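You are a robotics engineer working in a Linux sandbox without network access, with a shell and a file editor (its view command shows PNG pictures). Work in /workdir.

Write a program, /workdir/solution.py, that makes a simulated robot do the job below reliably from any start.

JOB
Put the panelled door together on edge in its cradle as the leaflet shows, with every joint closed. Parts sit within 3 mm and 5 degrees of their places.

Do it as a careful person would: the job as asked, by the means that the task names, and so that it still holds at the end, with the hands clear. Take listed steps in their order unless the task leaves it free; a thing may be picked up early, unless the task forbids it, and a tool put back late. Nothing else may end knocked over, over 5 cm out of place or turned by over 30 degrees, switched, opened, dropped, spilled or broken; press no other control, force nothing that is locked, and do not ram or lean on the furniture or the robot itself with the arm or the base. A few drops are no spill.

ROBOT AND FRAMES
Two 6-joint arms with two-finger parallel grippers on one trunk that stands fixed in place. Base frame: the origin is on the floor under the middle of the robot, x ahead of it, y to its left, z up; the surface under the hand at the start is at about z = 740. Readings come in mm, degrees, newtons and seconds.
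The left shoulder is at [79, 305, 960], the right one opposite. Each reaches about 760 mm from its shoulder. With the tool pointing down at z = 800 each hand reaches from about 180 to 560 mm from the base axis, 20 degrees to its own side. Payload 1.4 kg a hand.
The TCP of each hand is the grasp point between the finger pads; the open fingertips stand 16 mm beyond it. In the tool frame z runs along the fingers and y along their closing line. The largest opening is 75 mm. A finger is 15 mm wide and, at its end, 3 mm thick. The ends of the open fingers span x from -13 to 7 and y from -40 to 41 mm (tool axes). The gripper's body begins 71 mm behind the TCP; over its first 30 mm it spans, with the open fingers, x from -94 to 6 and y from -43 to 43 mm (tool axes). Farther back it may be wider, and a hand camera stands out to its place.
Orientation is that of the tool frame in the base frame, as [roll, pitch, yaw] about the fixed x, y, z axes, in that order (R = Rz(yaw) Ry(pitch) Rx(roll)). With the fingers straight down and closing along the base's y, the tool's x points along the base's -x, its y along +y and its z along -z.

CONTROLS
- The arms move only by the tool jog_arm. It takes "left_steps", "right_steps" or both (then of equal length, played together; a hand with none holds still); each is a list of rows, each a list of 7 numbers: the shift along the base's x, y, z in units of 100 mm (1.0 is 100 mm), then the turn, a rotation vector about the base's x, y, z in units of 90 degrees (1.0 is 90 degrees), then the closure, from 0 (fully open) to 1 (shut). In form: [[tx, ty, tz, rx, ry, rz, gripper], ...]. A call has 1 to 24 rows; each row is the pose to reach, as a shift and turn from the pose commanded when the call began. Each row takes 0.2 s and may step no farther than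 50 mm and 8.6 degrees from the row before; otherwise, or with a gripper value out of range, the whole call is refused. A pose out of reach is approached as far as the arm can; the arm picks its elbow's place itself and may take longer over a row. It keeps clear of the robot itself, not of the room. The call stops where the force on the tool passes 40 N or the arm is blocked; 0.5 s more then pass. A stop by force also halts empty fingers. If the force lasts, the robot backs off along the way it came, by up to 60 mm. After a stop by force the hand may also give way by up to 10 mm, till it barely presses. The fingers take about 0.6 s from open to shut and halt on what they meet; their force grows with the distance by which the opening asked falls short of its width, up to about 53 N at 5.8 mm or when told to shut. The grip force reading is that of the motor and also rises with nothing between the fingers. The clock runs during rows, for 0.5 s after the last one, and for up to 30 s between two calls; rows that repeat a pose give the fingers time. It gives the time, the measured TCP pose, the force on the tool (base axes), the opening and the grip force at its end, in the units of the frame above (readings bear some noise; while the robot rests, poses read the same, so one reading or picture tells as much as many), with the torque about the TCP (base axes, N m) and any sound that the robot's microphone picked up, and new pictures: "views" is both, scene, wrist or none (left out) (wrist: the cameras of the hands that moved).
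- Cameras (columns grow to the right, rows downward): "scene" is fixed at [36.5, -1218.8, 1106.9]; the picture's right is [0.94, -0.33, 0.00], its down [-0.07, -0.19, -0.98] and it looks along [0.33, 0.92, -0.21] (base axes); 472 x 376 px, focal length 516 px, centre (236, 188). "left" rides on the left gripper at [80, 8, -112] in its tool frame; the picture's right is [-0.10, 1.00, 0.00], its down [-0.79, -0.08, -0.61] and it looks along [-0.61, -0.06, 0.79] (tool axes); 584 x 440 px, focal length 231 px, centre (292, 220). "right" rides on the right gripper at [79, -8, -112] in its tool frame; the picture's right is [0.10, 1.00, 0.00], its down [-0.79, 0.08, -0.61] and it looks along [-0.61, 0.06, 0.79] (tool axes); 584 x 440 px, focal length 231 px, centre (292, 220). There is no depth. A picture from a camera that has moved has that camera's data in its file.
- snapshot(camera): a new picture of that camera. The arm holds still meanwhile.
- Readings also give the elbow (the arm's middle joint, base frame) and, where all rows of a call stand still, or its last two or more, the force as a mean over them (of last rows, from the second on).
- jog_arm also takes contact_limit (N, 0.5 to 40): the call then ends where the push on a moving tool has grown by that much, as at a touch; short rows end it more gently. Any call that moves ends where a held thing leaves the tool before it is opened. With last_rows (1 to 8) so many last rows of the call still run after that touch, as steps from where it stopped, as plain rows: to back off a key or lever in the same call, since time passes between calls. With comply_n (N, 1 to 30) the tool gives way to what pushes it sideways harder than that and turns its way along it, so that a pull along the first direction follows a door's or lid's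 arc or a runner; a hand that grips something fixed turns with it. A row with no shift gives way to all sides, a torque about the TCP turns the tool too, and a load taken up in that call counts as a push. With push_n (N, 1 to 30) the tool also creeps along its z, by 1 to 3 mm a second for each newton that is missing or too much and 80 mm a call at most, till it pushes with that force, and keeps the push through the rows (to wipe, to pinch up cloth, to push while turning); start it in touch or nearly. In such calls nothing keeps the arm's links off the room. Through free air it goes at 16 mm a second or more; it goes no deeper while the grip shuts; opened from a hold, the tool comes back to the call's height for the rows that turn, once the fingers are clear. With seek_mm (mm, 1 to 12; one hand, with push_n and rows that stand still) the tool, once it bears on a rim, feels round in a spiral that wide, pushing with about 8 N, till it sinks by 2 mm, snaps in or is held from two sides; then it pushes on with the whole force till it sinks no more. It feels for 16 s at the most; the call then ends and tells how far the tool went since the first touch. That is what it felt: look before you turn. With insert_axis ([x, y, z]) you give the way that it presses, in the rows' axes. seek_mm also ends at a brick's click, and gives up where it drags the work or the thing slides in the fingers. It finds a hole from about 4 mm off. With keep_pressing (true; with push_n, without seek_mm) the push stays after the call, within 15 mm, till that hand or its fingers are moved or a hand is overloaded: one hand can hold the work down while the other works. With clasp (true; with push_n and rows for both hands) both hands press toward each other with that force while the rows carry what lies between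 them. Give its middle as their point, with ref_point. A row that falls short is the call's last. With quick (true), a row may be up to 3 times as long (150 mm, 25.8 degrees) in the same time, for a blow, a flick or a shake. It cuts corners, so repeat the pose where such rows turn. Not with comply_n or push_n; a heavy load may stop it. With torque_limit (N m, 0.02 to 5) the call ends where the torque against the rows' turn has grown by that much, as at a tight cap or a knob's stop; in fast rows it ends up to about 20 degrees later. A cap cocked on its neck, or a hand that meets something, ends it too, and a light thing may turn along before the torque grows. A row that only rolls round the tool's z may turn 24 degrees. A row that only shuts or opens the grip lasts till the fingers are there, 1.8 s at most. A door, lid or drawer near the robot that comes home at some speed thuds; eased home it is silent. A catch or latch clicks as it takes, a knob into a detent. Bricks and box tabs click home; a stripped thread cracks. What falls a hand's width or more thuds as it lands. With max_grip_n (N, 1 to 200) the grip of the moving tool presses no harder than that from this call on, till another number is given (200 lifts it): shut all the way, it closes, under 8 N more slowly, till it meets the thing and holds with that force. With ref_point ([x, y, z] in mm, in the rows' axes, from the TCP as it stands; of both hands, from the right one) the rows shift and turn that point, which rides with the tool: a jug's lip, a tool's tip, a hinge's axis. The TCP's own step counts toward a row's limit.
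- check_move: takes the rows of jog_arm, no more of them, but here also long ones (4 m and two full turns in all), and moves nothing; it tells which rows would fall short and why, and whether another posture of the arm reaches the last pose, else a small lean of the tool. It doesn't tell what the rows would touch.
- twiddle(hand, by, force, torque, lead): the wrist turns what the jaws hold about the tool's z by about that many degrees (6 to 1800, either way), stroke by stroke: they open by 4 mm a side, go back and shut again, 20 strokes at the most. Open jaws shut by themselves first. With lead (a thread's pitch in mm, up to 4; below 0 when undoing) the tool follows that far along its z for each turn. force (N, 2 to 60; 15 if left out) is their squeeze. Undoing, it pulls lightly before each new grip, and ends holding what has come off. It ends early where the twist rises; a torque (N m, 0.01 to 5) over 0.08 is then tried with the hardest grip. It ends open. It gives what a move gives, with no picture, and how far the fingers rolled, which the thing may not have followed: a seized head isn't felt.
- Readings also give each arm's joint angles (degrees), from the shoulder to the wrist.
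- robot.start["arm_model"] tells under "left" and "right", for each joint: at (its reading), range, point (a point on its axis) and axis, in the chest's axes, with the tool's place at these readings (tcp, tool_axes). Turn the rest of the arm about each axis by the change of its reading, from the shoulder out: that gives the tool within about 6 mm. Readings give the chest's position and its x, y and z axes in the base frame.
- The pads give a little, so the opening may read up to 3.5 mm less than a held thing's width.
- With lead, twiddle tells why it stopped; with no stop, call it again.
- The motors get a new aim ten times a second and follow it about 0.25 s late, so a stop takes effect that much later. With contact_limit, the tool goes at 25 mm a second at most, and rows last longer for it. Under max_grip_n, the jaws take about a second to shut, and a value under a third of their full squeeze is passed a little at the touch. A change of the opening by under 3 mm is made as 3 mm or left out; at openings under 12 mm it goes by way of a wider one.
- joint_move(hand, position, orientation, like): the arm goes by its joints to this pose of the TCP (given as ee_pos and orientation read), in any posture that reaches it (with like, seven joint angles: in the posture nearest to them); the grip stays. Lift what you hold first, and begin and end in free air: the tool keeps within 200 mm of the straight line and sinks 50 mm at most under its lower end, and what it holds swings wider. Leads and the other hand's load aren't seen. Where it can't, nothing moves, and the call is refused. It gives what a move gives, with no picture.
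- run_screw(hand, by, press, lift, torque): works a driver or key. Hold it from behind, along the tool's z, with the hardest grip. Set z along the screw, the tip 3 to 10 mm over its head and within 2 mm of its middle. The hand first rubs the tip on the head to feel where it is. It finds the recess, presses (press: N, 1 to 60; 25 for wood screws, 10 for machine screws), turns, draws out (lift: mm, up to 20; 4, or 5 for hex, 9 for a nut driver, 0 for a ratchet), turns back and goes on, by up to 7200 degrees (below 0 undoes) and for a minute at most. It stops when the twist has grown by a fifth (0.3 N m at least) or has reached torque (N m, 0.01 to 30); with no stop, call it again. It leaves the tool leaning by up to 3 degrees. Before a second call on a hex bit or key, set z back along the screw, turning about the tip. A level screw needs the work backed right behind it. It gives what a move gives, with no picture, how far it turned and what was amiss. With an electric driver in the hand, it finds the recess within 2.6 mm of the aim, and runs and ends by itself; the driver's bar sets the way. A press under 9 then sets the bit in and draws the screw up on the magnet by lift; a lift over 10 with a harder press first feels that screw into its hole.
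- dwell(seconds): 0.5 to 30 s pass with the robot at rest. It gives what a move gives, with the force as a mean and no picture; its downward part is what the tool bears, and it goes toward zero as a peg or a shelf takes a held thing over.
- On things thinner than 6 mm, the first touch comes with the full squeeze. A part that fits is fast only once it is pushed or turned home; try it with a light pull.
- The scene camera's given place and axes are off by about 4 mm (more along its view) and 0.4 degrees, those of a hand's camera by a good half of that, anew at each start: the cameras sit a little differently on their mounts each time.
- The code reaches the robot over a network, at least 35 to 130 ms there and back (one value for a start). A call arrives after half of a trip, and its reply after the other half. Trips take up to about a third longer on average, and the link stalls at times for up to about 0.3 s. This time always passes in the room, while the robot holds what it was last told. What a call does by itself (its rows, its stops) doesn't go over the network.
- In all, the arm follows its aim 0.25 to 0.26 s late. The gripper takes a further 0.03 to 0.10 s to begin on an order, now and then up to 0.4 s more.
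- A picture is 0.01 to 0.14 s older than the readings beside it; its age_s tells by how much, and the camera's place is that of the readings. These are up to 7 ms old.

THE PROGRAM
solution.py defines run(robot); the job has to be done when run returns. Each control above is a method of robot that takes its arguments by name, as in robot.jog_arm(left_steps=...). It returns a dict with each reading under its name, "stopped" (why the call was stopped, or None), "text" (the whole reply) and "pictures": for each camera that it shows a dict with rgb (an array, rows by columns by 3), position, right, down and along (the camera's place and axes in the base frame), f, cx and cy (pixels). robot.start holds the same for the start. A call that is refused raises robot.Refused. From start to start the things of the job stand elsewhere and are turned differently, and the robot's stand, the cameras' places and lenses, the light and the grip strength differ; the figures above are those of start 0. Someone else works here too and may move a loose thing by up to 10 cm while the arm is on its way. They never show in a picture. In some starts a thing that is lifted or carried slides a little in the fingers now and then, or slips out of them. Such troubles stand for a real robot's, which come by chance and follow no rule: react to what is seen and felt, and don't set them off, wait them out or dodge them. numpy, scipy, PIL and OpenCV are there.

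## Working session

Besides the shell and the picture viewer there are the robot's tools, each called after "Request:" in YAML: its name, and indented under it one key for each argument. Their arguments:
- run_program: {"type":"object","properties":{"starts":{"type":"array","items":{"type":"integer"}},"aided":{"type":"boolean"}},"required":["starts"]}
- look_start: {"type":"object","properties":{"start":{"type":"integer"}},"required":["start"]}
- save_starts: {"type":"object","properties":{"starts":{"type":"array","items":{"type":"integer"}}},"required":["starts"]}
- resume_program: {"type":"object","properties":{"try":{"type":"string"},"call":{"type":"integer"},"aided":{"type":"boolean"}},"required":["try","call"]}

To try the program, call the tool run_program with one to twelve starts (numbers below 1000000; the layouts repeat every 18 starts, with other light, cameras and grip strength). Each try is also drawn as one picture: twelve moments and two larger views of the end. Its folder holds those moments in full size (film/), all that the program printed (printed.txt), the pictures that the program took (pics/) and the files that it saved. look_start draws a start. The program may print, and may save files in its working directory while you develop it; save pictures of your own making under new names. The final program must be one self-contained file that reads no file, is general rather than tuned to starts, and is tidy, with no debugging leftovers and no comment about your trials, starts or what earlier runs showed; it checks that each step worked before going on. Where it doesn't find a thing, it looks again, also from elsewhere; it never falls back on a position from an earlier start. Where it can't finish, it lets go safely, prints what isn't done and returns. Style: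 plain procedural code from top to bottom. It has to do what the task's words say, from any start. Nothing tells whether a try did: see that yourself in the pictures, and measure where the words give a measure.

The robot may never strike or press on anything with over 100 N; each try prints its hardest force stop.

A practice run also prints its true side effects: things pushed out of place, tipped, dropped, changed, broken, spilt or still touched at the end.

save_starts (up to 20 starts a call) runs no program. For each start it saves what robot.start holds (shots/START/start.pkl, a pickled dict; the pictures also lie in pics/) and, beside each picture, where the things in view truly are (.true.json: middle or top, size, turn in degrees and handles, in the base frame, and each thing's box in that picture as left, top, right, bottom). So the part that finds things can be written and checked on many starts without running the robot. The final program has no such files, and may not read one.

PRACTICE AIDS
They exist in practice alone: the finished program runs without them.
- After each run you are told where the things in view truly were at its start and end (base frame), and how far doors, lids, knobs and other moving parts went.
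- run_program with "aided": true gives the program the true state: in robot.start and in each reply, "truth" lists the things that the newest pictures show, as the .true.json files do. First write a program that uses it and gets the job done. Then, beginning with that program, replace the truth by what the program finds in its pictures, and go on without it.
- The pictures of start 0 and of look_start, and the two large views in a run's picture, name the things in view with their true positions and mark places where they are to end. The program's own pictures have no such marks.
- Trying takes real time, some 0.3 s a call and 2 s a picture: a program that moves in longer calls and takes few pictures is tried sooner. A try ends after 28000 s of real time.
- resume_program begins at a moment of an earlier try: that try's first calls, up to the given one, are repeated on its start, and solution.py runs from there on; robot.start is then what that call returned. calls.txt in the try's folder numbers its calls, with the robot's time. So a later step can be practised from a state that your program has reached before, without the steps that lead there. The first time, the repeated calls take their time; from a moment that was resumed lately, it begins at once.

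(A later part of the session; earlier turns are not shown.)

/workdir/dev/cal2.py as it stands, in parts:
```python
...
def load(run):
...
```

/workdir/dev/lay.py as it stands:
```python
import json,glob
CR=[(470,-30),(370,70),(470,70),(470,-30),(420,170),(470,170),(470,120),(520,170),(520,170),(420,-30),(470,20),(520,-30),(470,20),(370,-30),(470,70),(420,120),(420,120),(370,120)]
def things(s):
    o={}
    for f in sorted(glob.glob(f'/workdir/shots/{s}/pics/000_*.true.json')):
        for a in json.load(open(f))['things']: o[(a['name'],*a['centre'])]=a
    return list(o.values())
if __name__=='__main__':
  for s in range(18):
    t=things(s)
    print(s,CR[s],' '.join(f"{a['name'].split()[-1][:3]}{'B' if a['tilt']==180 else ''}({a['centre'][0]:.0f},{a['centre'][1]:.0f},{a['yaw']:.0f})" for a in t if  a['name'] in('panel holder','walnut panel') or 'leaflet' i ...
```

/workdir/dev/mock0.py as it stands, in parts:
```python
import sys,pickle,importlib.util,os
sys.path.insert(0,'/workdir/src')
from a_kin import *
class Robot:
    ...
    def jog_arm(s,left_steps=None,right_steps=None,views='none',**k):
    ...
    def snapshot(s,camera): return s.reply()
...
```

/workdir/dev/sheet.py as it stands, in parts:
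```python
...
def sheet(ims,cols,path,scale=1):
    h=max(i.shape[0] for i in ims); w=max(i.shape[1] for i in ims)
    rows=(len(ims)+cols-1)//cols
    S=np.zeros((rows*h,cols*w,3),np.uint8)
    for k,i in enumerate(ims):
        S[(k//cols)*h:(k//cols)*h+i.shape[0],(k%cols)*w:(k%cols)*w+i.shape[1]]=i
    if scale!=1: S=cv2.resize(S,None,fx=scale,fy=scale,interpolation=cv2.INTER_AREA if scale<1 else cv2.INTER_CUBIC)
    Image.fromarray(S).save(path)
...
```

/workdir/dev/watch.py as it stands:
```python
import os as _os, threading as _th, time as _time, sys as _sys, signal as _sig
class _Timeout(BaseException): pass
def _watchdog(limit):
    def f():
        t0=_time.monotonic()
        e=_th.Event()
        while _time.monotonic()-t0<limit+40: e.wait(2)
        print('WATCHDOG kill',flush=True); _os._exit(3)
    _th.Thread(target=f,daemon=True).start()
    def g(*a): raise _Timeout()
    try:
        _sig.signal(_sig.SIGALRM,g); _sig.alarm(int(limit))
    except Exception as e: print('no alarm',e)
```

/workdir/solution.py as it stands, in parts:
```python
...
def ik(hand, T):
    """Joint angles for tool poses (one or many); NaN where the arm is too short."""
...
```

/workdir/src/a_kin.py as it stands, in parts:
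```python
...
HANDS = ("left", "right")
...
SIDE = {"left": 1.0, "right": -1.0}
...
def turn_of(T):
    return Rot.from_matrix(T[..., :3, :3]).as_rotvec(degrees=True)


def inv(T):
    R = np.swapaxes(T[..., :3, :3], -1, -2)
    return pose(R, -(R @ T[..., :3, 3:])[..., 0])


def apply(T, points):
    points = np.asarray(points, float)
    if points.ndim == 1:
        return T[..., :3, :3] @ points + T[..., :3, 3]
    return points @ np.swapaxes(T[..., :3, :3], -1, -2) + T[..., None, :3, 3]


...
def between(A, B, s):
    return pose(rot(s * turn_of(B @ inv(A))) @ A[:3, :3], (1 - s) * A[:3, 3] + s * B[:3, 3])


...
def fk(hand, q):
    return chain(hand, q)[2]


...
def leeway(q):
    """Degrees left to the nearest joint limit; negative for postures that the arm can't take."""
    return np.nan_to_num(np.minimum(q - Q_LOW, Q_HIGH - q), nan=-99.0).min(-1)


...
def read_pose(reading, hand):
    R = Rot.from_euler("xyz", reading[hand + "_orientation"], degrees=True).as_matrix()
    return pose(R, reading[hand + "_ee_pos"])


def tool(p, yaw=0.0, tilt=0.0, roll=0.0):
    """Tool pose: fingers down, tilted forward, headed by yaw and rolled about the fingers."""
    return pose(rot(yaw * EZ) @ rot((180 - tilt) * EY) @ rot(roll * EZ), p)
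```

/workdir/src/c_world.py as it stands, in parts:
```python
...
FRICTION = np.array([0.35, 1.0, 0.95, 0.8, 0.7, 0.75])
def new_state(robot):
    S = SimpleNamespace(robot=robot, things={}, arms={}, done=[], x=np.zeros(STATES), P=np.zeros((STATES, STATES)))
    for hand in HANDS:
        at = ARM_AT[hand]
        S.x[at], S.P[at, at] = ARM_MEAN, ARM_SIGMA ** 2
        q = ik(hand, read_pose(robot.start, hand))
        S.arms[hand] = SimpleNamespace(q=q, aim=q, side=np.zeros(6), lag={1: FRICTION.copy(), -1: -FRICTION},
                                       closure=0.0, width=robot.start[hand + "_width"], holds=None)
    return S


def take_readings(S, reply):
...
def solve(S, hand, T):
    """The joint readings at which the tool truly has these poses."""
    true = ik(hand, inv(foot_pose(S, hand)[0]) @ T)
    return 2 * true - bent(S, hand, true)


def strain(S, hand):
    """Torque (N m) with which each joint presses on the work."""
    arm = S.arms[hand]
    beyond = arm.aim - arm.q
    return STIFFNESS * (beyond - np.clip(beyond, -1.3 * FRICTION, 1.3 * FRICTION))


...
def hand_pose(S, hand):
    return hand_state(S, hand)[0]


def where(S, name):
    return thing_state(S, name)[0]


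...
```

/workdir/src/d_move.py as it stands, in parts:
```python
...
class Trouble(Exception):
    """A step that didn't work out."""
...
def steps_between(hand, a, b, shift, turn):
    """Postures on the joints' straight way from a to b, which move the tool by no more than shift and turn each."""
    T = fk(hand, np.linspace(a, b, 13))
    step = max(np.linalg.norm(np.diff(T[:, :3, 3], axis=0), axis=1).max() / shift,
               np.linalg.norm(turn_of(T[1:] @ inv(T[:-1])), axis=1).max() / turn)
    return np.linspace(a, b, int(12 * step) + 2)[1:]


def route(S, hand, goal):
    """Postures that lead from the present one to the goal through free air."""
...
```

```bash
cd /workdir; python3 - <<'E'
import re
p='src/c_world.py';s=open(p).read()
s=s.replace('''SimpleNamespace(q=q, aim=q, side=np.zeros(6), lag={1: FRICTION.copy(), -1: -FRICTION},
                                       closure=0.0, width=robot.start[hand + "_width"], holds=None)''','''SimpleNamespace(q=q, aim=q, side=np.zeros(6), sag=np.zeros(6), friction=FRICTION.copy(),
                                       closure=0.0, width=robot.start[hand + "_width"], holds=None)''')
s=s.replace('''    beyond = arm.aim - arm.q
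''','''    beyond = arm.aim - arm.q - arm.sag
''')
open(p,'w').write(s)
E
cat >> src/d_move.py <<'E'


def send(S, hand, aims, **options):
    """Plays joint aims as rows of tool poses, and gives the last reply."""
    arm = S.arms[hand]
    Q = np.vstack([steps_between(hand, a, b, 45, 7.8) for a, b in zip([arm.aim, *aims], aims)])
    for some in np.array_split(Q, (len(Q) + 23) // 24):
        A, T = fk(hand, arm.aim), fk(hand, some)
        rows = np.c_[(T[:, :3, 3] - A[:3, 3]) / 100, turn_of(T @ inv(A)) / 90, np.full(len(T), arm.closure)]
        reply = S.robot.jog_arm(**{hand + "_steps": rows.tolist()}, **options)
        arm.aim = some[-1]
        take_readings(S, reply)
        if "commanded pose is now" in reply["text"]:
            for each in [h for h in HANDS if h == hand or f"({h} hand)" in reply["text"]]:
                S.arms[each].aim = S.arms[each].q
            break
        if reply["stopped"]:
            break
    return reply


def lead(S, hand, Q):
    """Aims that carry the joints through these postures against their friction."""
    arm = S.arms[hand]
    last, aims = arm.q, []
    for q in Q:
        moves = np.abs(q - last) > 0.1
        arm.side, last = np.where(moves, np.sign(q - last), arm.side), np.where(moves, q, last)
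        aims.append(q + arm.sag + arm.side * arm.friction)
    return np.array(aims)


def move(S, hand, Q):
    """Goes through postures in free air, and learns how far the joints stay behind."""
    arm = S.arms[hand]
    reply = send(S, hand, lead(S, hand, [*Q, Q[-1]]))
    if reply["stopped"]:
        raise Trouble(f"the {hand} hand {reply['stopped']}")
    behind = np.clip(Q[-1] - arm.q, -1.5, 1.5)
    arm.sag = np.clip(arm.sag + 0.6 * behind, -2.5, 2.5)
    arm.friction = np.clip(arm.friction + 0.12 * arm.side * behind, 0.7 * FRICTION, 1.4 * FRICTION)


def travel(S, hand, goal):
    """Takes a free way to a posture."""
    Q = [S.arms[hand].q]
    for q in route(S, hand, goal):
        Q += [*steps_between(hand, Q[-1], q, 32, 6.5), q]
    move(S, hand, Q[1:])


def postures(S, hand, poses):
    """Readings for these true tool poses, exact near the present one."""
    Q = solve(S, hand, np.array([hand_pose(S, hand), *poses]))
    Q = Q[1:] + S.arms[hand].q - Q[0]
    if not leeway(Q).min() > -1.5:
        raise Trouble(f"the {hand} hand can't reach there")
    return Q


def line(A, B, step):
    """Poses on the straight way from A to B, about step mm apart."""
    length = np.linalg.norm(B[:3, 3] - A[:3, 3]) + 3 * np.linalg.norm(turn_of(B @ inv(A)))
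    return [between(A, B, s) for s in np.linspace(0, 1, int(length / step) + 2)[1:]]


def glide(S, hand, T, step=8.0):
    move(S, hand, postures(S, hand, line(hand_pose(S, hand), T, step)))


def settle(S, hand, T, within=1.2, point=(0, 0, 0)):
    """Glides to a pose, and corrects till a point of the tool's frame is that near to its place."""
    for _ in range(5):
        now = hand_pose(S, hand)
        if np.linalg.norm(apply(now, point) - apply(T, point)) < within and np.linalg.norm(turn_of(now @ inv(T))) < 0.8:
            break
        glide(S, hand, T)


def set_fingers(S, hand, opening):
    arm = S.arms[hand]
    arm.closure = float(np.clip(1 - opening / 75, 0, 1))
    return send(S, hand, [arm.aim] * 3)
E
cat > dev/hook.py <<'E'


import pickle as _pickle, copy as _copy, traceback as _tb
np.set_printoptions(precision=2,suppress=True,linewidth=200)
_LOG=[];_G=SimpleNamespace(out=None,calls=0,t=0,cpu0=0,S=None)
def P(*a):
    if _G.out is None: _G.out=open('out.txt','w')
    print(f'[{_G.calls}]',*a,file=_G.out,flush=True)
def _dump(S):
    d={k:v for k,v in vars(S).items() if k!='robot'}
    return _pickle.dumps(d)
class _Spy:
    def __init__(s,r): s.r=r;s.start=r.start;s.Refused=r.Refused
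    def __getattr__(s,n):
        f=getattr(s.r,n)
        def g(**k):
            st=_dump(_G.S) if _G.S is not None else None
            r=f(**k);_G.calls+=1;_G.t=r.get('t',_G.t)
            if st is not None and not r.get('pictures'): st=_pickle.dumps({a:b for a,b in _pickle.loads(st).items() if a!='P'})
            _LOG.append(dict(n=_G.calls,name=n,args=k,reply=r,S=st))
            if r.get('stopped'): P('STOPPED',r['stopped'])
            return r
        return g
def _mark(S,tag):
    P('MARK',tag,f't={_G.t} cpu={_time.process_time()-_G.cpu0:.0f} real={_time.monotonic()-_G.t0:.0f}')
    open(f'state_{_G.calls}.pkl','wb').write(_dump(S))
def _main(robot,f,limit,state=None):
    _watchdog(limit);_G.cpu0=_time.process_time();_G.t0=_time.monotonic()
    spy=_Spy(robot);S=new_state(spy);_G.S=S
    if state is not None:
        _G.calls=state[0];vars(S).update(_pickle.loads(state[1]));take_readings(S,robot.start)
    try: f(S)
    except BaseException as e:
        P(_tb.format_exc());print('EXC',repr(e)[:200])
    _mark(S,'end')
    _pickle.dump(_LOG,open('log.pkl','wb'))
    _sig.alarm(0)
E
cat > dev/build.py <<'E'
import sys,glob,base64,zlib
# build.py EXPERIMENT [RUN CALL]
src=''.join(open(f).read() for f in sorted(glob.glob('/workdir/src/*.py')))
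if sys.argv[1]=='final': open('/workdir/solution.py','w').write(src);sys.exit()
st='_STATE=None\n'
if len(sys.argv)>2:
    b=open(f'/workdir/runs/{sys.argv[2]}/state_{sys.argv[3]}.pkl','rb').read()
    st=f'import base64,zlib\n_STATE=({sys.argv[3]},zlib.decompress(base64.b64decode("{base64.b64encode(zlib.compress(b)).decode()}")))\n'
open('/workdir/solution.py','w').write(src+'\n'+open('/workdir/dev/watch.py').read()+open('/workdir/dev/hook.py').read()+st+open(f'/workdir/dev/{sys.argv[1]}.py').read())
E
cat > dev/ex5.py <<'E'
SURVEY=[(340,330,0,0),(340,330,0,24),(350,120,-15,24),(350,120,-15,0)]
def _ex(S):
    for hand in HANDS:
        s=SIDE[hand]
        for x,y,yaw,tilt in SURVEY:
            q=solve(S,hand,tool((x,s*y,1040),s*yaw,tilt))
            travel(S,hand,q)
            P(hand,q-S.arms[hand].q,S.arms[hand].sag)
            r=S.robot.snapshot(camera=hand)
        travel(S,hand,solve(S,hand,tool((270,s*340,1050))))
    P(r['text'])
def run(robot): _main(robot,_ex,200,_STATE)
E
python3 - <<'E'
s=open('/workdir/dev/mock0.py').read()
s=s.replace("sys.path.insert(0,'/workdir/src')\nfrom a_kin import *","exec(open('/workdir/src/a_kin.py').read())")
open('/workdir/dev/mock0.py','w').write(s)
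E
python3 dev/build.py ex5; for s in 0 5; do timeout 200 python3 dev/mock0.py $s; head -c 1200 /tmp/out.txt; done
python3 - <<'E'
import pickle
for s in range(18):
    st=pickle.load(open(f'/workdir/shots/{s}/start.pkl','rb'));print(st['left_ee_pos'],st['right_ee_pos'],end=' | ')
E
```

```text
calls 10 pics 0
[1] left [-0.35 -1.    0.95 -0.8   0.7  -0.75] [-0.21 -0.6   0.57 -0.48  0.42 -0.45]
[3] left [ 0.52  1.48 -1.41  1.18  0.2   1.11] [ 0.1   0.29 -0.27  0.23  0.54  0.22]
[5] left [-0.35 -0.99  0.94 -0.79 -1.13 -0.74] [-0.11 -0.31  0.29 -0.24 -0.14 -0.23]
[7] left [ 0.35 -0.39  0.37 -0.32  0.63  0.75] [ 0.1  -0.54  0.52 -0.43  0.24  0.22]
[10] right [ 0.35 -1.    0.95 -0.8  -0.7   0.75] [ 0.21 -0.6   0.57 -0.48 -0.42  0.45]
[12] right [ 0.1   1.48 -1.41  1.18  1.04  0.21] [ 0.27  0.29 -0.27  0.23  0.2   0.58]
[14] right [-0.57 -0.99  0.94 -0.79 -0.69 -1.21] [-0.07 -0.31  0.29 -0.24 -0.21 -0.15]
[16] right [ 0.32 -0.39  0.37 -0.32  0.7   0.68] [ 0.12 -0.54  0.52 -0.43  0.21  0.25]
[18] t: 0.0
left_ee_pos: [307.7, 377.5, 962.9]
left_orientation: [179.4, -1.2, -179.5]
left_force: [0.8, 0.6, 0.5]
left_torque: [0.02, -0.01, 0.04]
left_width: 75.0
left_finger_force: 0.1
left_joint angles: [-14.4, 7.5, 0.0, 100.7, 72.8, 90.9, -13.9]
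left_elbow: [113.0, 314.2, 1221.8]
right_ee_pos: [291.7, -265.6, 1026.0]
right_orientation: [179.5, 0.2, -179.7]
right_force: [0.2, -0.6, -0.2]
right_torque: [0.03, -0.04, -0.01]
right_width: 75.0
right_finger_force: 0.1
right_joint angles: [6.9, 1.8, 0.0, 92.3calls 10 pics 0
[1] left [ 0.35 -1.    0.95 -0.8  -0.7   0.75] [ 0.21 -0.6   0.57 -0.48 -0.42  0.45]
[3] left [ 0.1   1.48 -1.41  1.18  1.04  0.21] [ 0.27  0.29 -0.27  0.23  0.2   0.58]
[5] left [-0.57 -0.99  0.94 -0.79 -0.69 -1.21] [-0.07 -0.31  0.29 -0.24 -0.21 -0.15]
[7] left [ 0.32 -0.39  0.37 -0.32  0.7   0.68] [ 0.12 -0.54  0.52 -0.43  0.21  0.25]
[10] right [-0.35 -1.    0.95 -0.8   0.7  -0.75] [-0.21 -0.6   0.57 -0.48  0.42 -0.45]
[12] right [ 0.52  1.48 -1.41  1.18  0.2   1.11] [ 0.1   0.29 -0.27  0.23  0.54  0.22]
[14] right [-0.35 -0.99  0.94 -0.79 -1.13 -0.74] [-0.11 -0.31  0.29 -0.24 -0.14 -0.23]
[16] right [ 0.35 -0.39  0.37 -0.32  0.63  0.75] [ 0.1  -0.54  0.52 -0.43  0.24  0.22]
[18] t: 0.0
left_ee_pos: [296.4, 153.3, 1003.3]
left_orientation: [-179.5, -0.1, 179.8]
left_force: [-0.2, 0.8, -0.9]
left_torque: [-0.01, -0.01, -0.01]
left_width: 75.1
left_finger_force: 0.0
left_joint angles: [27.4, 9.8, 0.0, 88.7, 81.4, 89.5, 27.2]
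left_elbow: [118.1, 270.0, 1219.9]
right_ee_pos: [262.4, -460.6, 963.7]
right_orientation: [-179.9, -0.9, 179.5]
right_force: [0.0, -0.5, 0.7]
right_torque: [0.03, -0.01, 0.01]
right_width: 75.1
right_finger_force: 0.0
right_joint angles: [-32.9, 5.6, 0.0, 10[307.7, 377.5, 962.9] [291.7, -265.6, 1026.0] | [296.2, 402.2, 964.5] [320.2, -229.8, 1013.9] | [313.9, 109.9, 967.0] [280.8, -181.6, 1007.5] | [305.8, 379.5, 964.5] [349.1, -340.7, 966.3] | [297.5, 147.7, 1022.6] [278.7, -434.5, 963.5] | [296.4, 153.3, 1003.3] [262.4, -460.6, 963.7] | [265.0, 463.5, 1009.0] [263.7, -463.7, 964.4] | [292.4, 160.5, 1027.4] [278.7, -441.0, 963.8] | [311.0, 120.7, 1003.4] [259.5, -463.2, 1020.2] | [272.3, 27.0, 968.0] [303.7, -251.5, 986.0] | [269.8, 44.4, 997.8] [329.5, -281.1, 966.4] | [305.1, 382.9, 965.0] [340.4, -350.7, 966.2] | [270.4, 42.1, 967.4] [233.1, -496.2, 963.9] | [271.7, -7.6, 969.0] [264.0, -292.9, 998.9] | [287.7, 424.8, 963.0] [316.8, -236.5, 965.5] | [297.4, 152.1, 965.6] [303.4, -133.0, 1008.3] | [308.7, 122.3, 966.9] [255.6, -466.7, 999.2] | [343.1, 196.4, 966.0] [283.1, -432.7, 963.7] | 
```

```bash
cd /workdir; python3 - <<'E'
s=open('dev/ex5.py').read()
s=s.replace("def _ex(S):\n","def _ex(S):\n    for hand in HANDS: travel(S,hand,solve(S,hand,tool((270,SIDE[hand]*340,1050))))\n")
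open('dev/ex5.py','w').write(s)
E
python3 dev/build.py ex5; for s in 13 15; do timeout 200 python3 dev/mock0.py $s; done
```

```text
calls 12 pics 0
calls 12 pics 0
```

Request:
run_program:
  starts: [19,20,22,25,27,28,29,31,32,35]

```text
start 19: the program ran to its end; ended at 26 s after 20 calls; force stops 0; side effects: none; picture: runs/008_start19/film.png
truly, at the start (base frame, mm): ash stile middle [258.0, 57.0, 758.0], turned -84.0 degrees; ash stile middle [418.0, 417.0, 758.0], turned 17.0 degrees; ash rail middle [294.0, -136.0, 750.0], turned -90.0 degrees; ash rail middle [334.0, -365.0, 750.0], turned -79.0 degrees; ash muntin middle [263.0, -231.0, 750.0], turned -115.0 degrees; walnut panel middle [447.0, -241.0, 823.0], turned -67.0 degrees; walnut panel middle [495.0, -221.0, 823.0], turned -67.0 degrees; model drawer middle [339.0, 695.0, 760.0], turned -90.0 degrees; model drawer middle [226.0, 695.0, 760.0], turned -87.0 degrees; model drawer middle [452.0, 695.0, 760.0], turned -93.0 degrees
truly, at the end (base frame, mm): ash stile middle [258.0, 57.0, 758.0], turned -84.0 degrees; ash stile middle [418.0, 417.0, 758.0], turned 17.0 degrees; ash rail middle [294.0, -136.0, 750.0], turned -90.0 degrees; ash rail middle [334.0, -365.0, 750.0], turned -79.0 degrees; ash muntin middle [263.0, -231.0, 750.0], turned -115.0 degrees; walnut panel middle [447.0, -241.0, 823.0], turned -67.0 degrees; walnut panel middle [495.0, -221.0, 823.0], turned -67.0 degrees; panel holder middle [471.0, -231.0, 752.0], turned -67.0 degrees

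start 20: the program ran to its end; ended at 27 s after 20 calls; force stops 0; side effects: none; picture: runs/008_start20/film.png
truly, at the start (base frame, mm): ash stile middle [341.0, 245.0, 758.0], turned -127.0 degrees; ash stile middle [406.0, 425.0, 758.0], turned 3.0 degrees; ash rail middle [366.0, -121.0, 750.0], turned -99.0 degrees; ash rail middle [354.0, -349.0, 750.0], turned -91.0 degrees; ash muntin middle [393.0, -265.0, 750.0], turned -85.0 degrees; walnut panel middle [539.0, -269.0, 823.0], turned -107.0 degrees; walnut panel middle [589.0, -284.0, 823.0], turned -107.0 degrees
truly, at the end (base frame, mm): ash stile middle [341.0, 245.0, 758.0], turned -127.0 degrees; ash stile middle [406.0, 425.0, 758.0], turned 3.0 degrees; ash rail middle [366.0, -121.0, 750.0], turned -99.0 degrees; ash rail middle [354.0, -349.0, 750.0], turned -91.0 degrees; ash muntin middle [393.0, -265.0, 750.0], turned -85.0 degrees; walnut panel middle [539.0, -269.0, 823.0], turned -107.0 degrees; walnut panel middle [589.0, -284.0, 823.0], turned -107.0 degrees; panel holder middle [564.0, -277.0, 752.0], turned -107.0 degrees

start 22: the program ran to its end; ended at 24 s after 20 calls; force stops 0; side effects: none; picture: runs/008_start22/film.png
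truly, at the start (base frame, mm): ash stile middle [388.0, 395.0, 758.0], turned -7.0 degrees; ash stile middle [391.0, 483.0, 758.0], turned 8.0 degrees; ash rail middle [302.0, -63.0, 750.0], turned -94.0 degrees; ash rail middle [348.0, -222.0, 750.0], turned -75.0 degrees; ash muntin middle [360.0, -124.0, 750.0], turned -93.0 degrees; walnut panel middle [516.0, -107.0, 823.0], turned -118.0 degrees; walnut panel middle [562.0, -131.0, 823.0], turned -118.0 degrees; leaflet middle [682.0, 313.0, 873.0], turned -99.0 degrees
truly, at the end (base frame, mm): ash stile middle [388.0, 395.0, 758.0], turned -7.0 degrees; ash stile middle [391.0, 483.0, 758.0], turned 8.0 degrees; ash rail middle [302.0, -63.0, 750.0], turned -94.0 degrees; ash rail middle [348.0, -222.0, 750.0], turned -75.0 degrees; ash muntin middle [360.0, -124.0, 750.0], turned -93.0 degrees; walnut panel middle [516.0, -107.0, 823.0], turned -118.0 degrees; walnut panel middle [562.0, -131.0, 823.0], turned -118.0 degrees

start 25: the program ran to its end; ended at 24 s after 20 calls; force stops 0; side effects: none; picture: runs/008_start25/film.png
truly, at the start (base frame, mm): ash stile middle [457.0, 434.0, 758.0], turned -175.0 degrees; ash stile middle [495.0, 536.0, 758.0], turned -12.0 degrees; ash rail middle [455.0, -59.0, 750.0], turned -75.0 degrees; ash rail middle [485.0, -270.0, 750.0], turned -117.0 degrees; ash muntin middle [440.0, -170.0, 750.0], turned -87.0 degrees; walnut panel middle [614.0, -130.0, 823.0], turned -63.0 degrees; walnut panel middle [661.0, -107.0, 823.0], turned -63.0 degrees
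truly, at the end (base frame, mm): ash stile middle [457.0, 434.0, 758.0], turned -175.0 degrees; ash stile middle [495.0, 536.0, 758.0], turned -12.0 degrees; ash rail middle [455.0, -59.0, 750.0], turned -75.0 degrees; ash rail middle [485.0, -270.0, 750.0], turned -117.0 degrees; ash muntin middle [440.0, -170.0, 750.0], turned -87.0 degrees; walnut panel middle [614.0, -130.0, 823.0], turned -63.0 degrees; walnut panel middle [661.0, -107.0, 823.0], turned -63.0 degrees; panel holder middle [638.0, -118.0, 752.0], turned -63.0 degrees

start 27: the program ran to its end; ended at 24 s after 20 calls; force stops 0; side effects: none; picture: runs/008_start27/film.png
truly, at the start (base frame, mm): ash stile middle [432.0, 204.0, 758.0], turned 169.0 degrees; ash stile middle [373.0, 329.0, 758.0], turned -7.0 degrees; ash rail middle [327.0, -223.0, 750.0], turned -105.0 degrees; ash rail middle [317.0, -402.0, 750.0], turned -98.0 degrees; ash muntin middle [349.0, -307.0, 750.0], turned -89.0 degrees; walnut panel middle [513.0, -285.0, 823.0], turned -94.0 degrees; walnut panel middle [565.0, -288.0, 823.0], turned -94.0 degrees; model drawer middle [276.0, 595.0, 760.0], turned -87.0 degrees; model drawer middle [389.0, 595.0, 760.0], turned -90.0 degrees; panel holder middle [539.0, -286.0, 752.0], turned -94.0 degrees; model drawer middle [502.0, 596.0, 760.0], turned -93.0 degrees; striped model door middle [281.0, 725.0, 793.0], turned -90.0 degrees; striped model door middle [319.0, 725.0, 793.0], turned -90.0 degrees; narrow model backboard middle [361.0, 725.0, 793.0], turned -90.0 degrees; narrow model backboard middle [399.0, 725.0, 793.0], turned -90.0 degrees; wide model backboard middle [437.0, 725.0, 793.0], turned -90.0 degrees
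truly, at the end (base frame, mm): ash stile middle [432.0, 204.0, 758.0], turned 169.0 degrees; ash stile middle [373.0, 329.0, 758.0], turned -7.0 degrees; ash rail middle [327.0, -223.0, 750.0], turned -105.0 degrees; ash rail middle [317.0, -402.0, 750.0], turned -98.0 degrees; ash muntin middle [349.0, -307.0, 750.0], turned -89.0 degrees; walnut panel middle [513.0, -285.0, 823.0], turned -94.0 degrees; walnut panel middle [565.0, -288.0, 823.0], turned -94.0 degrees; model drawer middle [276.0, 595.0, 760.0], turned -87.0 degrees; panel holder middle [539.0, -286.0, 752.0], turned -94.0 degrees; model drawer middle [389.0, 595.0, 760.0], turned -90.0 degrees; model drawer middle [502.0, 596.0, 760.0], turned -93.0 degrees

start 28: the program ran to its end; ended at 24 s after 21 calls; force stops 0; side effects: none; picture: runs/008_start28/film.png
truly, at the start (base frame, mm): ash stile middle [332.0, 76.0, 758.0], turned 92.0 degrees; ash stile middle [415.0, 348.0, 758.0], turned 9.0 degrees; ash rail middle [426.0, -193.0, 750.0], turned -125.0 degrees; ash rail middle [444.0, -406.0, 750.0], turned -74.0 degrees; ash muntin middle [365.0, -300.0, 750.0], turned -88.0 degrees; walnut panel middle [560.0, -247.0, 823.0], turned -84.0 degrees; walnut panel middle [611.0, -241.0, 823.0], turned -84.0 degrees; panel holder middle [585.0, -244.0, 752.0], turned -84.0 degrees
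truly, at the end (base frame, mm): ash stile middle [332.0, 76.0, 758.0], turned 92.0 degrees; ash stile middle [415.0, 348.0, 758.0], turned 9.0 degrees; ash rail middle [426.0, -193.0, 750.0], turned -125.0 degrees; ash rail middle [444.0, -406.0, 750.0], turned -74.0 degrees; ash muntin middle [365.0, -300.0, 750.0], turned -88.0 degrees; walnut panel middle [560.0, -247.0, 823.0], turned -84.0 degrees; walnut panel middle [611.0, -241.0, 823.0], turned -84.0 degrees; panel holder middle [585.0, -244.0, 752.0], turned -84.0 degrees; leaflet middle [741.0, 165.0, 873.0], turned -85.0 degrees

start 29: the program ran to its end; ended at 22 s after 20 calls; force stops 0; side effects: none; picture: runs/008_start29/film.png
truly, at the start (base frame, mm): ash stile middle [391.0, 85.0, 758.0], turned -122.0 degrees; ash stile middle [497.0, 291.0, 758.0], turned -6.0 degrees; ash rail middle [404.0, -217.0, 750.0], turned -122.0 degrees; ash rail middle [473.0, -474.0, 750.0], turned -83.0 degrees; ash muntin middle [436.0, -362.0, 750.0], turned -72.0 degrees; walnut panel middle [606.0, -362.0, 823.0], turned -84.0 degrees; walnut panel middle [658.0, -357.0, 823.0], turned -84.0 degrees; panel holder middle [632.0, -360.0, 752.0], turned -84.0 degrees
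truly, at the end (base frame, mm): ash stile middle [391.0, 85.0, 758.0], turned -122.0 degrees; ash stile middle [497.0, 291.0, 758.0], turned -6.0 degrees; ash rail middle [404.0, -217.0, 750.0], turned -122.0 degrees; ash rail middle [473.0, -474.0, 750.0], turned -83.0 degrees; ash muntin middle [436.0, -362.0, 750.0], turned -72.0 degrees; walnut panel middle [606.0, -362.0, 823.0], turned -84.0 degrees; walnut panel middle [658.0, -357.0, 823.0], turned -84.0 degrees; leaflet middle [696.0, 26.0, 873.0], turned -83.0 degrees; panel holder middle [632.0, -360.0, 752.0], turned -84.0 degrees

start 31: the program ran to its end; ended at 24 s after 20 calls; force stops 0; side effects: none; picture: runs/008_start31/film.png
truly, at the start (base frame, mm): ash stile middle [306.0, 219.0, 758.0], turned -165.0 degrees; ash stile middle [354.0, 339.0, 758.0], turned -3.0 degrees; ash rail middle [267.0, -245.0, 750.0], turned -100.0 degrees; ash rail middle [258.0, -442.0, 750.0], turned -78.0 degrees; ash muntin middle [275.0, -330.0, 750.0], turned -90.0 degrees; walnut panel middle [425.0, -317.0, 823.0], turned -76.0 degrees; walnut panel middle [476.0, -305.0, 823.0], turned -76.0 degrees; panel holder middle [450.0, -311.0, 752.0], turned -76.0 degrees; leaflet middle [667.0, 31.0, 873.0], turned -94.0 degrees
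truly, at the end (base frame, mm): ash stile middle [306.0, 219.0, 758.0], turned -165.0 degrees; ash stile middle [354.0, 339.0, 758.0], turned -3.0 degrees; ash rail middle [267.0, -245.0, 750.0], turned -100.0 degrees; ash rail middle [258.0, -442.0, 750.0], turned -78.0 degrees; ash muntin middle [275.0, -330.0, 750.0], turned -90.0 degrees; walnut panel middle [425.0, -317.0, 823.0], turned -76.0 degrees; walnut panel middle [476.0, -305.0, 823.0], turned -76.0 degrees; leaflet middle [667.0, 31.0, 873.0], turned -94.0 degrees; panel holder middle [450.0, -311.0, 752.0], turned -76.0 degrees

start 32: the program ran to its end; ended at 26 s after 20 calls; force stops 0; side effects: none; picture: runs/008_start32/film.png
truly, at the start (base frame, mm): ash stile middle [345.0, 138.0, 758.0], turned -68.0 degrees; ash stile middle [400.0, 386.0, 758.0], turned 1.0 degrees; ash rail middle [338.0, -181.0, 750.0], turned -93.0 degrees; ash rail middle [358.0, -320.0, 750.0], turned -103.0 degrees; ash muntin middle [359.0, -243.0, 750.0], turned -92.0 degrees; walnut panel middle [646.0, -178.0, 823.0], turned -87.0 degrees; walnut panel middle [697.0, -175.0, 823.0], turned -87.0 degrees; model drawer middle [326.0, 695.0, 760.0], turned -87.0 degrees; model drawer middle [439.0, 695.0, 760.0], turned -90.0 degrees; panel holder middle [672.0, -176.0, 752.0], turned -87.0 degrees; model drawer middle [552.0, 695.0, 760.0], turned -93.0 degrees; striped model door middle [331.0, 825.0, 793.0], turned -90.0 degrees; striped model door middle [369.0, 825.0, 793.0], turned -90.0 degrees
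truly, at the end (base frame, mm): ash stile middle [345.0, 138.0, 758.0], turned -68.0 degrees; ash stile middle [400.0, 386.0, 758.0], turned 1.0 degrees; ash rail middle [338.0, -181.0, 750.0], turned -93.0 degrees; ash rail middle [358.0, -320.0, 750.0], turned -103.0 degrees; ash muntin middle [359.0, -243.0, 750.0], turned -92.0 degrees; walnut panel middle [646.0, -178.0, 823.0], turned -87.0 degrees; walnut panel middle [697.0, -175.0, 823.0], turned -87.0 degrees

start 35: the program ran to its end; ended at 25 s after 20 calls; force stops 0; side effects: none; picture: runs/008_start35/film.png
truly, at the start (base frame, mm): ash stile middle [325.0, 594.0, 758.0], turned -154.0 degrees; ash stile middle [334.0, 349.0, 758.0], turned 21.0 degrees; ash rail middle [344.0, -100.0, 750.0], turned -99.0 degrees; ash rail middle [367.0, -304.0, 750.0], turned -125.0 degrees; ash muntin middle [389.0, -184.0, 750.0], turned -78.0 degrees; walnut panel middle [532.0, -141.0, 823.0], turned -88.0 degrees; walnut panel middle [584.0, -139.0, 823.0], turned -88.0 degrees; leaflet middle [680.0, 229.0, 873.0], turned -96.0 degrees
truly, at the end (base frame, mm): ash stile middle [325.0, 594.0, 758.0], turned -154.0 degrees; ash stile middle [334.0, 349.0, 758.0], turned 21.0 degrees; ash rail middle [344.0, -100.0, 750.0], turned -99.0 degrees; ash rail middle [367.0, -304.0, 750.0], turned -125.0 degrees; ash muntin middle [389.0, -184.0, 750.0], turned -78.0 degrees; walnut panel middle [532.0, -141.0, 823.0], turned -88.0 degrees; walnut panel middle [584.0, -139.0, 823.0], turned -88.0 degrees; panel holder middle [558.0, -140.0, 752.0], turned -88.0 degrees
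```

```bash
cd /workdir; cat runs/008_start19/out.txt | cut -c1-160 | head -50; python3 - <<'E'
import pickle,sys
sys.path.insert(0,'dev');from sheet import *
ims=[]
for s in (25,28):
    L=pickle.load(open(f'runs/008_start{s}/log.pkl','rb'))
    for l in L:
        for c,p in l['reply']['pictures'].items(): ims.append(np.ascontiguousarray(p['rgb'][::-1,::-1]))
sheet(ims,4,'dev/s.png',.75)
E
```

```text
[3] left [ 2.31  1.04 -4.45  3.17  0.09  2.01] [ 1.8  -0.27 -1.8   1.8  -0.04  1.8 ]
[5] left [ 1.63  1.2  -3.58  2.92  1.63  0.9 ] [ 2.5   0.45 -2.5   2.5   0.86  2.34]
[7] left [ 0.22  2.06 -5.34  2.51  0.22 -0.13] [ 2.5   1.35 -2.5   2.5   0.99  2.26]
[9] left [ -0.44   7.11 -15.49  10.95  -2.58   0.17] [ 2.24  2.25 -2.5   2.5   0.09  2.37]
[12] right [14.53  1.01 -3.66  3.82  0.25 14.53] [ 1.8  -0.3  -1.8   1.8   0.13  1.8 ]
[14] right [18.71 -0.65 -1.08  0.38  7.86 16.64] [ 2.5  -0.68 -2.45  2.03  1.03  2.5 ]
[16] right [ 11.54  12.09 -13.     1.46   3.98   9.9 ] [ 2.5   0.22 -2.5   2.5   1.93  2.5 ]
[18] right [  9.88  17.63 -26.49  11.44  -2.04  10.09] [ 2.5   1.12 -2.5   2.5   1.03  2.5 ]
[20] taken
[20] MARK end t=25.3 cpu=0 real=11
```

View /workdir/dev/s.png

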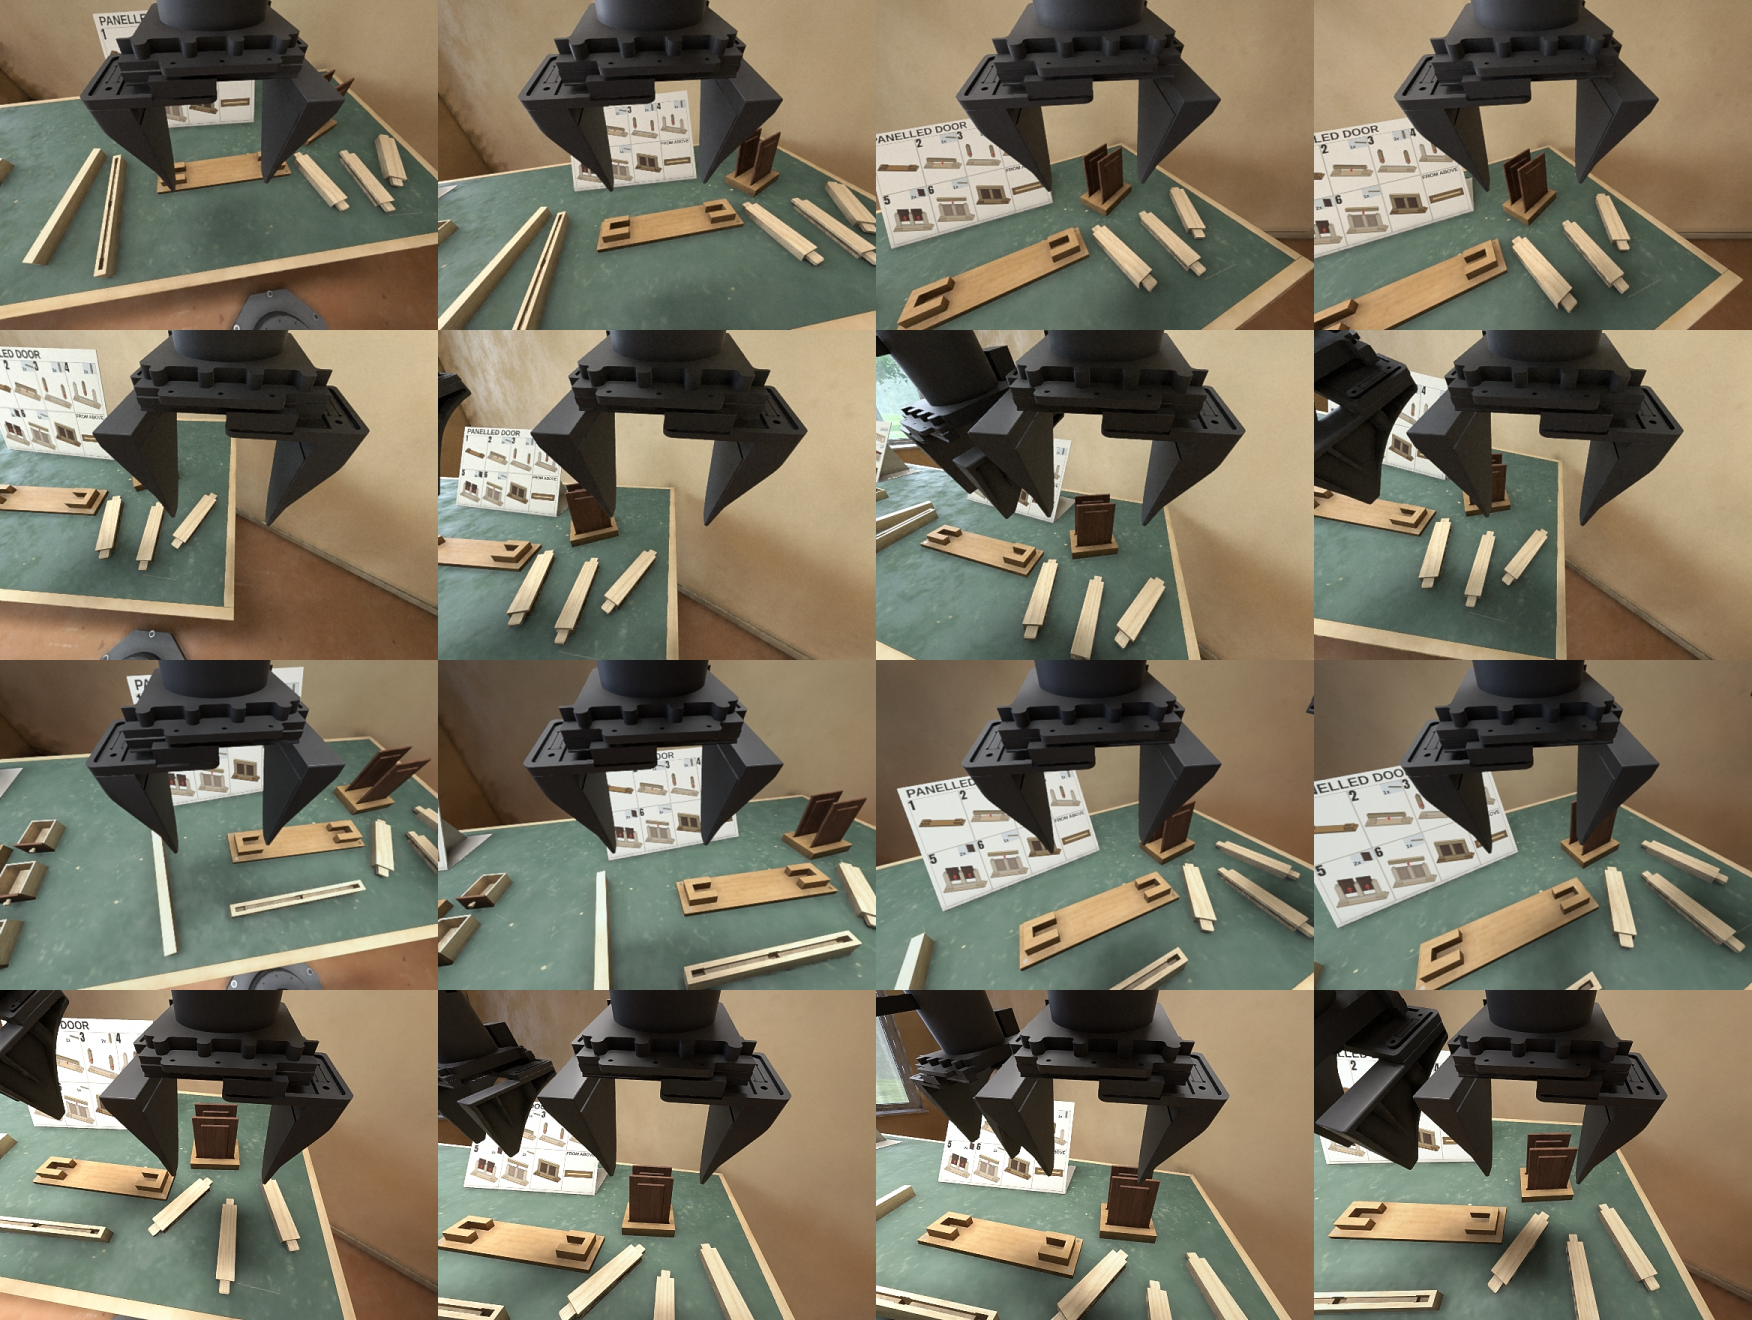

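```bash
cd /workdir; python3 - <<'E'
exec(open('/workdir/dev/base.py').read())
L=pickle.load(open(f'runs/008_start19/log.pkl','rb'))
for l in L[:12]:
    r=l['reply']
    if l['name']!='jog_arm': print(l['name'],list(r.keys())[:8],r['text'][:80]);continue
    h='left' if 'left_steps' in l['args'] else 'right'
    S=pickle.loads(l['S'])
    print(l['n'],h,len(l['args'][h+'_steps']),r[h+'_ee_pos'],r[h+'_orientation'],r[h+'_joint angles'],ik(h,read_pose(r,h)),np.array(l['args'][h+'_steps'][-1]),r['text'].split('chest axes')[1][60:])
E
```

```text
1 left 6 [280.8, 354.3, 1031.7] [179.8, 0.2, -179.8] [-11.5, 0.3, 0.0, 92.4, 87.0, 90.2, -11.4] [-11.52   0.38  92.37  87.01  90.16 -11.32] [-0.29 -0.67  0.93 -0.01 -0.02 -0.    0.  ] 
2 right 9 [255.8, -431.8, 1035.4] [-179.4, 1.0, -179.6] [-28.7, 0.4, 0.0, 91.4, 87.1, 90.0, -29.2] [-28.72   0.4   91.36  87.07  90.04 -29.11] [ 0.55  1.73  0.35  0.02 -0.01  0.    0.  ] 
3 left 5 [336.0, 342.2, 1027.3] [-179.9, -0.1, -179.7] [-7.6, 12.2, 0.0, 80.2, 87.6, 89.9, -7.3] [-7.6  12.23 80.21 87.67 89.91 -7.3 ] [ 0.71 -0.16 -0.1  -0.    0.01  0.    0.  ] 
snapshot ['stopped', 'text', 'taken', 'pictures'] taken
5 left 6 [339.2, 333.9, 1030.1] [-178.9, 25.0, -179.4] [-8.3, -10.3, 0.0, 103.3, 62.3, 85.7, -7.0] [ -8.41 -10.31 103.35  62.29  85.62  -7.09] [-0.01 -0.05  0.02 -0.01 -0.28  0.    0.  ] 
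snapshot ['stopped', 'text', 'taken', 'pictures'] taken
7 left 10 [342.5, 125.6, 1026.5] [-179.9, 23.5, 165.3] [33.1, 2.2, 0.0, 92.2, 63.2, 97.1, 16.9] [33.05  2.18 92.2  63.17 97.12 16.92] [ 0.04 -2.08 -0.02  0.02  0.02 -0.16  0.  ] 
snapshot ['stopped', 'text', 'taken', 'pictures'] taken
9 left 7 [345.1, 128.7, 1017.7] [178.2, 3.3, 164.4] [30.4, 21.7, 0.0, 69.5, 86.1, 92.6, 14.8] [30.36 21.64 69.59 86.03 92.58 14.75] [ 0.01  0.05 -0.06  0.08  0.27 -0.01  0.  ] 
snapshot ['stopped', 'text', 'taken', 'pictures'] taken
11 left 12 [267.6, 349.9, 1033.2] [180.0, 1.2, -179.9] [-11.4, -3.3, 0.0, 95.5, 86.7, 89.8, -11.3] [-11.39  -3.37  95.5   86.69  89.77 -11.29] [-0.81  2.18  0.13 -0.02  0.01  0.17  0.  ] 
12 right 8 [325.0, -410.6, 1029.5] [-179.8, 1.3, -180.0] [-19.9, 12.3, 0.0, 79.4, 87.0, 89.7, -19.8] [-19.82  12.27  79.41  87.02  89.75 -19.82] [ 0.71  0.16 -0.1   0.    0.01 -0.    0.  ] 
```

```bash
cd /workdir; python3 - <<'E'
exec(open('/workdir/dev/base.py').read())
L=pickle.load(open(f'runs/008_start19/log.pkl','rb'))
print(L[1]['reply']['text'][-900:]);print(L[1]['reply'].keys())
print(np.array(L[1]['args']['right_steps']))
st=pickle.load(open('shots/1/start.pkl','rb'))
print(st['arm_model'])
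for z in(1000,1020,1040):
  for t in (0,10,20): print(z,t,ik('left',tool((340,330,z),0,t)),ik('left',tool((350,120,z),-15,t)))
E
grep -l "reach" -r runs/*/printed.txt runs/*/out.txt | head; grep -h "reach" -r runs/*/printed.txt runs/*/out.txt | head -5 | cut -c1-400
```

```text
t: 2.8
left_ee_pos: [279.9, 353.8, 1032.1]
left_orientation: [179.9, 0.0, -179.7]
left_force: [-0.5, 0.6, -2.6]
left_torque: [0.06, -0.05, -0.04]
left_width: 75.0
left_finger_force: 0.0
left_joint angles: [-11.5, 0.3, 0.0, 92.4, 87.3, 90.1, -11.2]
left_elbow: [81.1, 304.0, 1223.9]
right_ee_pos: [255.8, -431.8, 1035.4]
right_orientation: [-179.4, 1.0, -179.6]
right_force: [0.9, -0.9, -0.2]
right_torque: [-0.04, 0.02, 0.06]
right_width: 75.0
right_finger_force: 0.1
right_joint angles: [-28.7, 0.4, 0.0, 91.4, 87.1, 90.0, -29.2]
right_elbow: [78.8, -311.1, 1223.9]
right hand out of reach, approached as far as the arm can: row 4 (row 4: joint 4 at its end (1 is at the shoulder); short by 18.0 mm and 0.0 degrees)
right joints allow a turn about the tool's z of: [130.0, -60.0]
chest position: [-0.2, -0.2, 960.0]
chest axes: [[1.0, 0.0, 0.0], [0.0, 1.0, 0.0], [0.0, 0.0, 1.0]]
dict_keys(['stopped', 'text', 't', 'left_ee_pos', 'left_orientation', 'left_force', 'left_torque', 'left_width', 'left_finger_force', 'left_joint angles', 'left_elbow', 'right_ee_pos', 'right_orientation', 'right_force', 'right_torque', 'right_width', 'right_finger_force', 'right_joint angles', 'right_elbow', 'right hand out of reach, approached as far as the arm can', "right joints allow a turn about the tool's z of", 'chest position', 'chest axes', 'pictures'])
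[[ 0.16  0.25  0.12 -0.01 -0.01 -0.    0.  ]
 [ 0.3   0.5   0.16  0.   -0.02 -0.    0.  ]
 [ 0.4   0.74  0.19  0.01 -0.02 -0.    0.  ]
 [ 0.48  0.98  0.23  0.01 -0.02 -0.    0.  ]
 [ 0.53  1.23  0.27  0.01 -0.02 -0.    0.  ]
 [ 0.55  1.48  0.31  0.01 -0.01  0.    0.  ]
 [ 0.55  1.73  0.35  0.02 -0.01  0.    0.  ]
 [ 0.55  1.73  0.35  0.02 -0.01  0.    0.  ]
 [ 0.55  1.73  0.35  0.02 -0.01  0.    0.  ]]
{'left': {'at': [-19.86, 6.59, 0.0, 101.26, 72.99, 90.46, -19.35], 'range': [[-148.0, 173.0], [-88.0, 118.0], [0.0, 0.0], [2.0, 175.0], [-88.0, 88.0], [2.0, 178.0], [-118.0, 118.0]], 'point': [[60.0, 300.0, -40.9], [78.8, 306.8, 0.0], [78.8, 306.8, 0.0], [107.3, 317.1, 262.3], [343.9, 402.5, 244.3], [380.1, 415.6, 169.7], [342.3, 402.3, 135.0]], 'axis': [[0.0, 0.0, -1.0], [-0.3397, 0.9405, 0.0], [0.0, 0.0, 0.0], [-0.3397, 0.9405, 0.0], [-0.3397, 0.9405, 0.0], [0.9404, 0.3397, -0.0146], [0.0165, -0.0026, 0.9999]], 'slides': [False, False, False, False, False, False, False], 'tcp': [296.2, 402.2, 4.7], 'tool_axes': [[-0.9998, -0.0089, 0.0164], [-0.0089, 1.0, 0.0028], [-0.0165, 0.0026, -0.9999]]}, 'right': {'at': [12.72, 8.98, 0.0, 87.1, 83.68, 89.37, 12.38], 'range': [[-148.0, 173.0], [-88.0, 118.0], [0.0, 0.0], [2.0, 175.0], [-88.0, 88.0], [2.0, 178.0], [-118.0, 118.0]], 'point': [[60.0, -300.0, -40.9], [79.5, -295.6, 0.0], [79.5, -295.6, 0.0], [119.7, -286.5, 260.8], [363.6, -231.5, 294.5], [402.4, -222.7, 220.6], [363.9, -231.0, 185.2]], 'axis': [[0.0, 0.0, 1.0], [-0.2201, 0.9755, 0.0], [0.0, 0.0, 0.0], [-0.2201, 0.9755, 0.0], [-0.2201, 0.9755, 0.0], [-0.9755, -0.2201, -0.0041], [0.0016, 0.0116, -0.9999]], 'slides': [False, False, False, False, False, False, False], 'tcp': [320.1, -229.8, 54.1], 'tool_axes': [[-1.0, -0.0059, -0.0017], [-0.006, 0.9999, 0.0116], [0.0016, 0.0116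, -0.9999]]}}
1000 0 [-5.29 11.82 86.95 81.22 90.   -5.29] [29.92 25.84 68.18 85.98 90.   14.92]
1000 10 [-5.82  2.56 96.52 70.97 88.99 -5.73] [31.15 15.92 80.89 73.57 92.77 15.92]
1000 20 [ -6.47  -6.65 106.16  60.6   87.79  -6.08] [32.62  6.68 92.75 61.43 95.94 16.61]
1020 0 [-5.29 12.41 81.65 85.93 90.   -5.29] [29.92 27.03 61.77 91.2  90.   14.92]
1020 10 [-5.82  3.1  91.38 75.57 88.99 -5.73] [31.15 16.71 75.27 78.41 92.77 15.92]
1020 20 [ -6.47  -6.15 101.15  65.12  87.79  -6.08] [32.62  7.2  87.6  66.07 95.94 16.61]
1040 0 [-5.29 13.42 75.76 90.82 90.   -5.29] [29.92 28.94 54.1  96.96 90.   14.92]
1040 10 [-5.82  4.   85.78 80.27 88.99 -5.73] [31.15 17.97 68.91 83.51 92.77 15.92]
1040 20 [-6.47 -5.32 95.78 69.66 87.79 -6.08] [32.62  8.1  81.93 70.84 95.94 16.61]
runs/003_start0/printed.txt
{'stopped': None, 'text': 'left hand would fall short: row 1, 2 (row 1: joint 4 at its end (1 is at the shoulder); short by 188.0 mm and 0.0 degrees; no clear posture reaches the last pose from here)', 'left hand would fall short': 'row 1, 2 (row 1: joint 4 at its end (1 is at the shoulder); short by 188.0 mm and 0.0 degrees; no clear posture reaches the last pose from here)', 'truth': [{'name': '
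```

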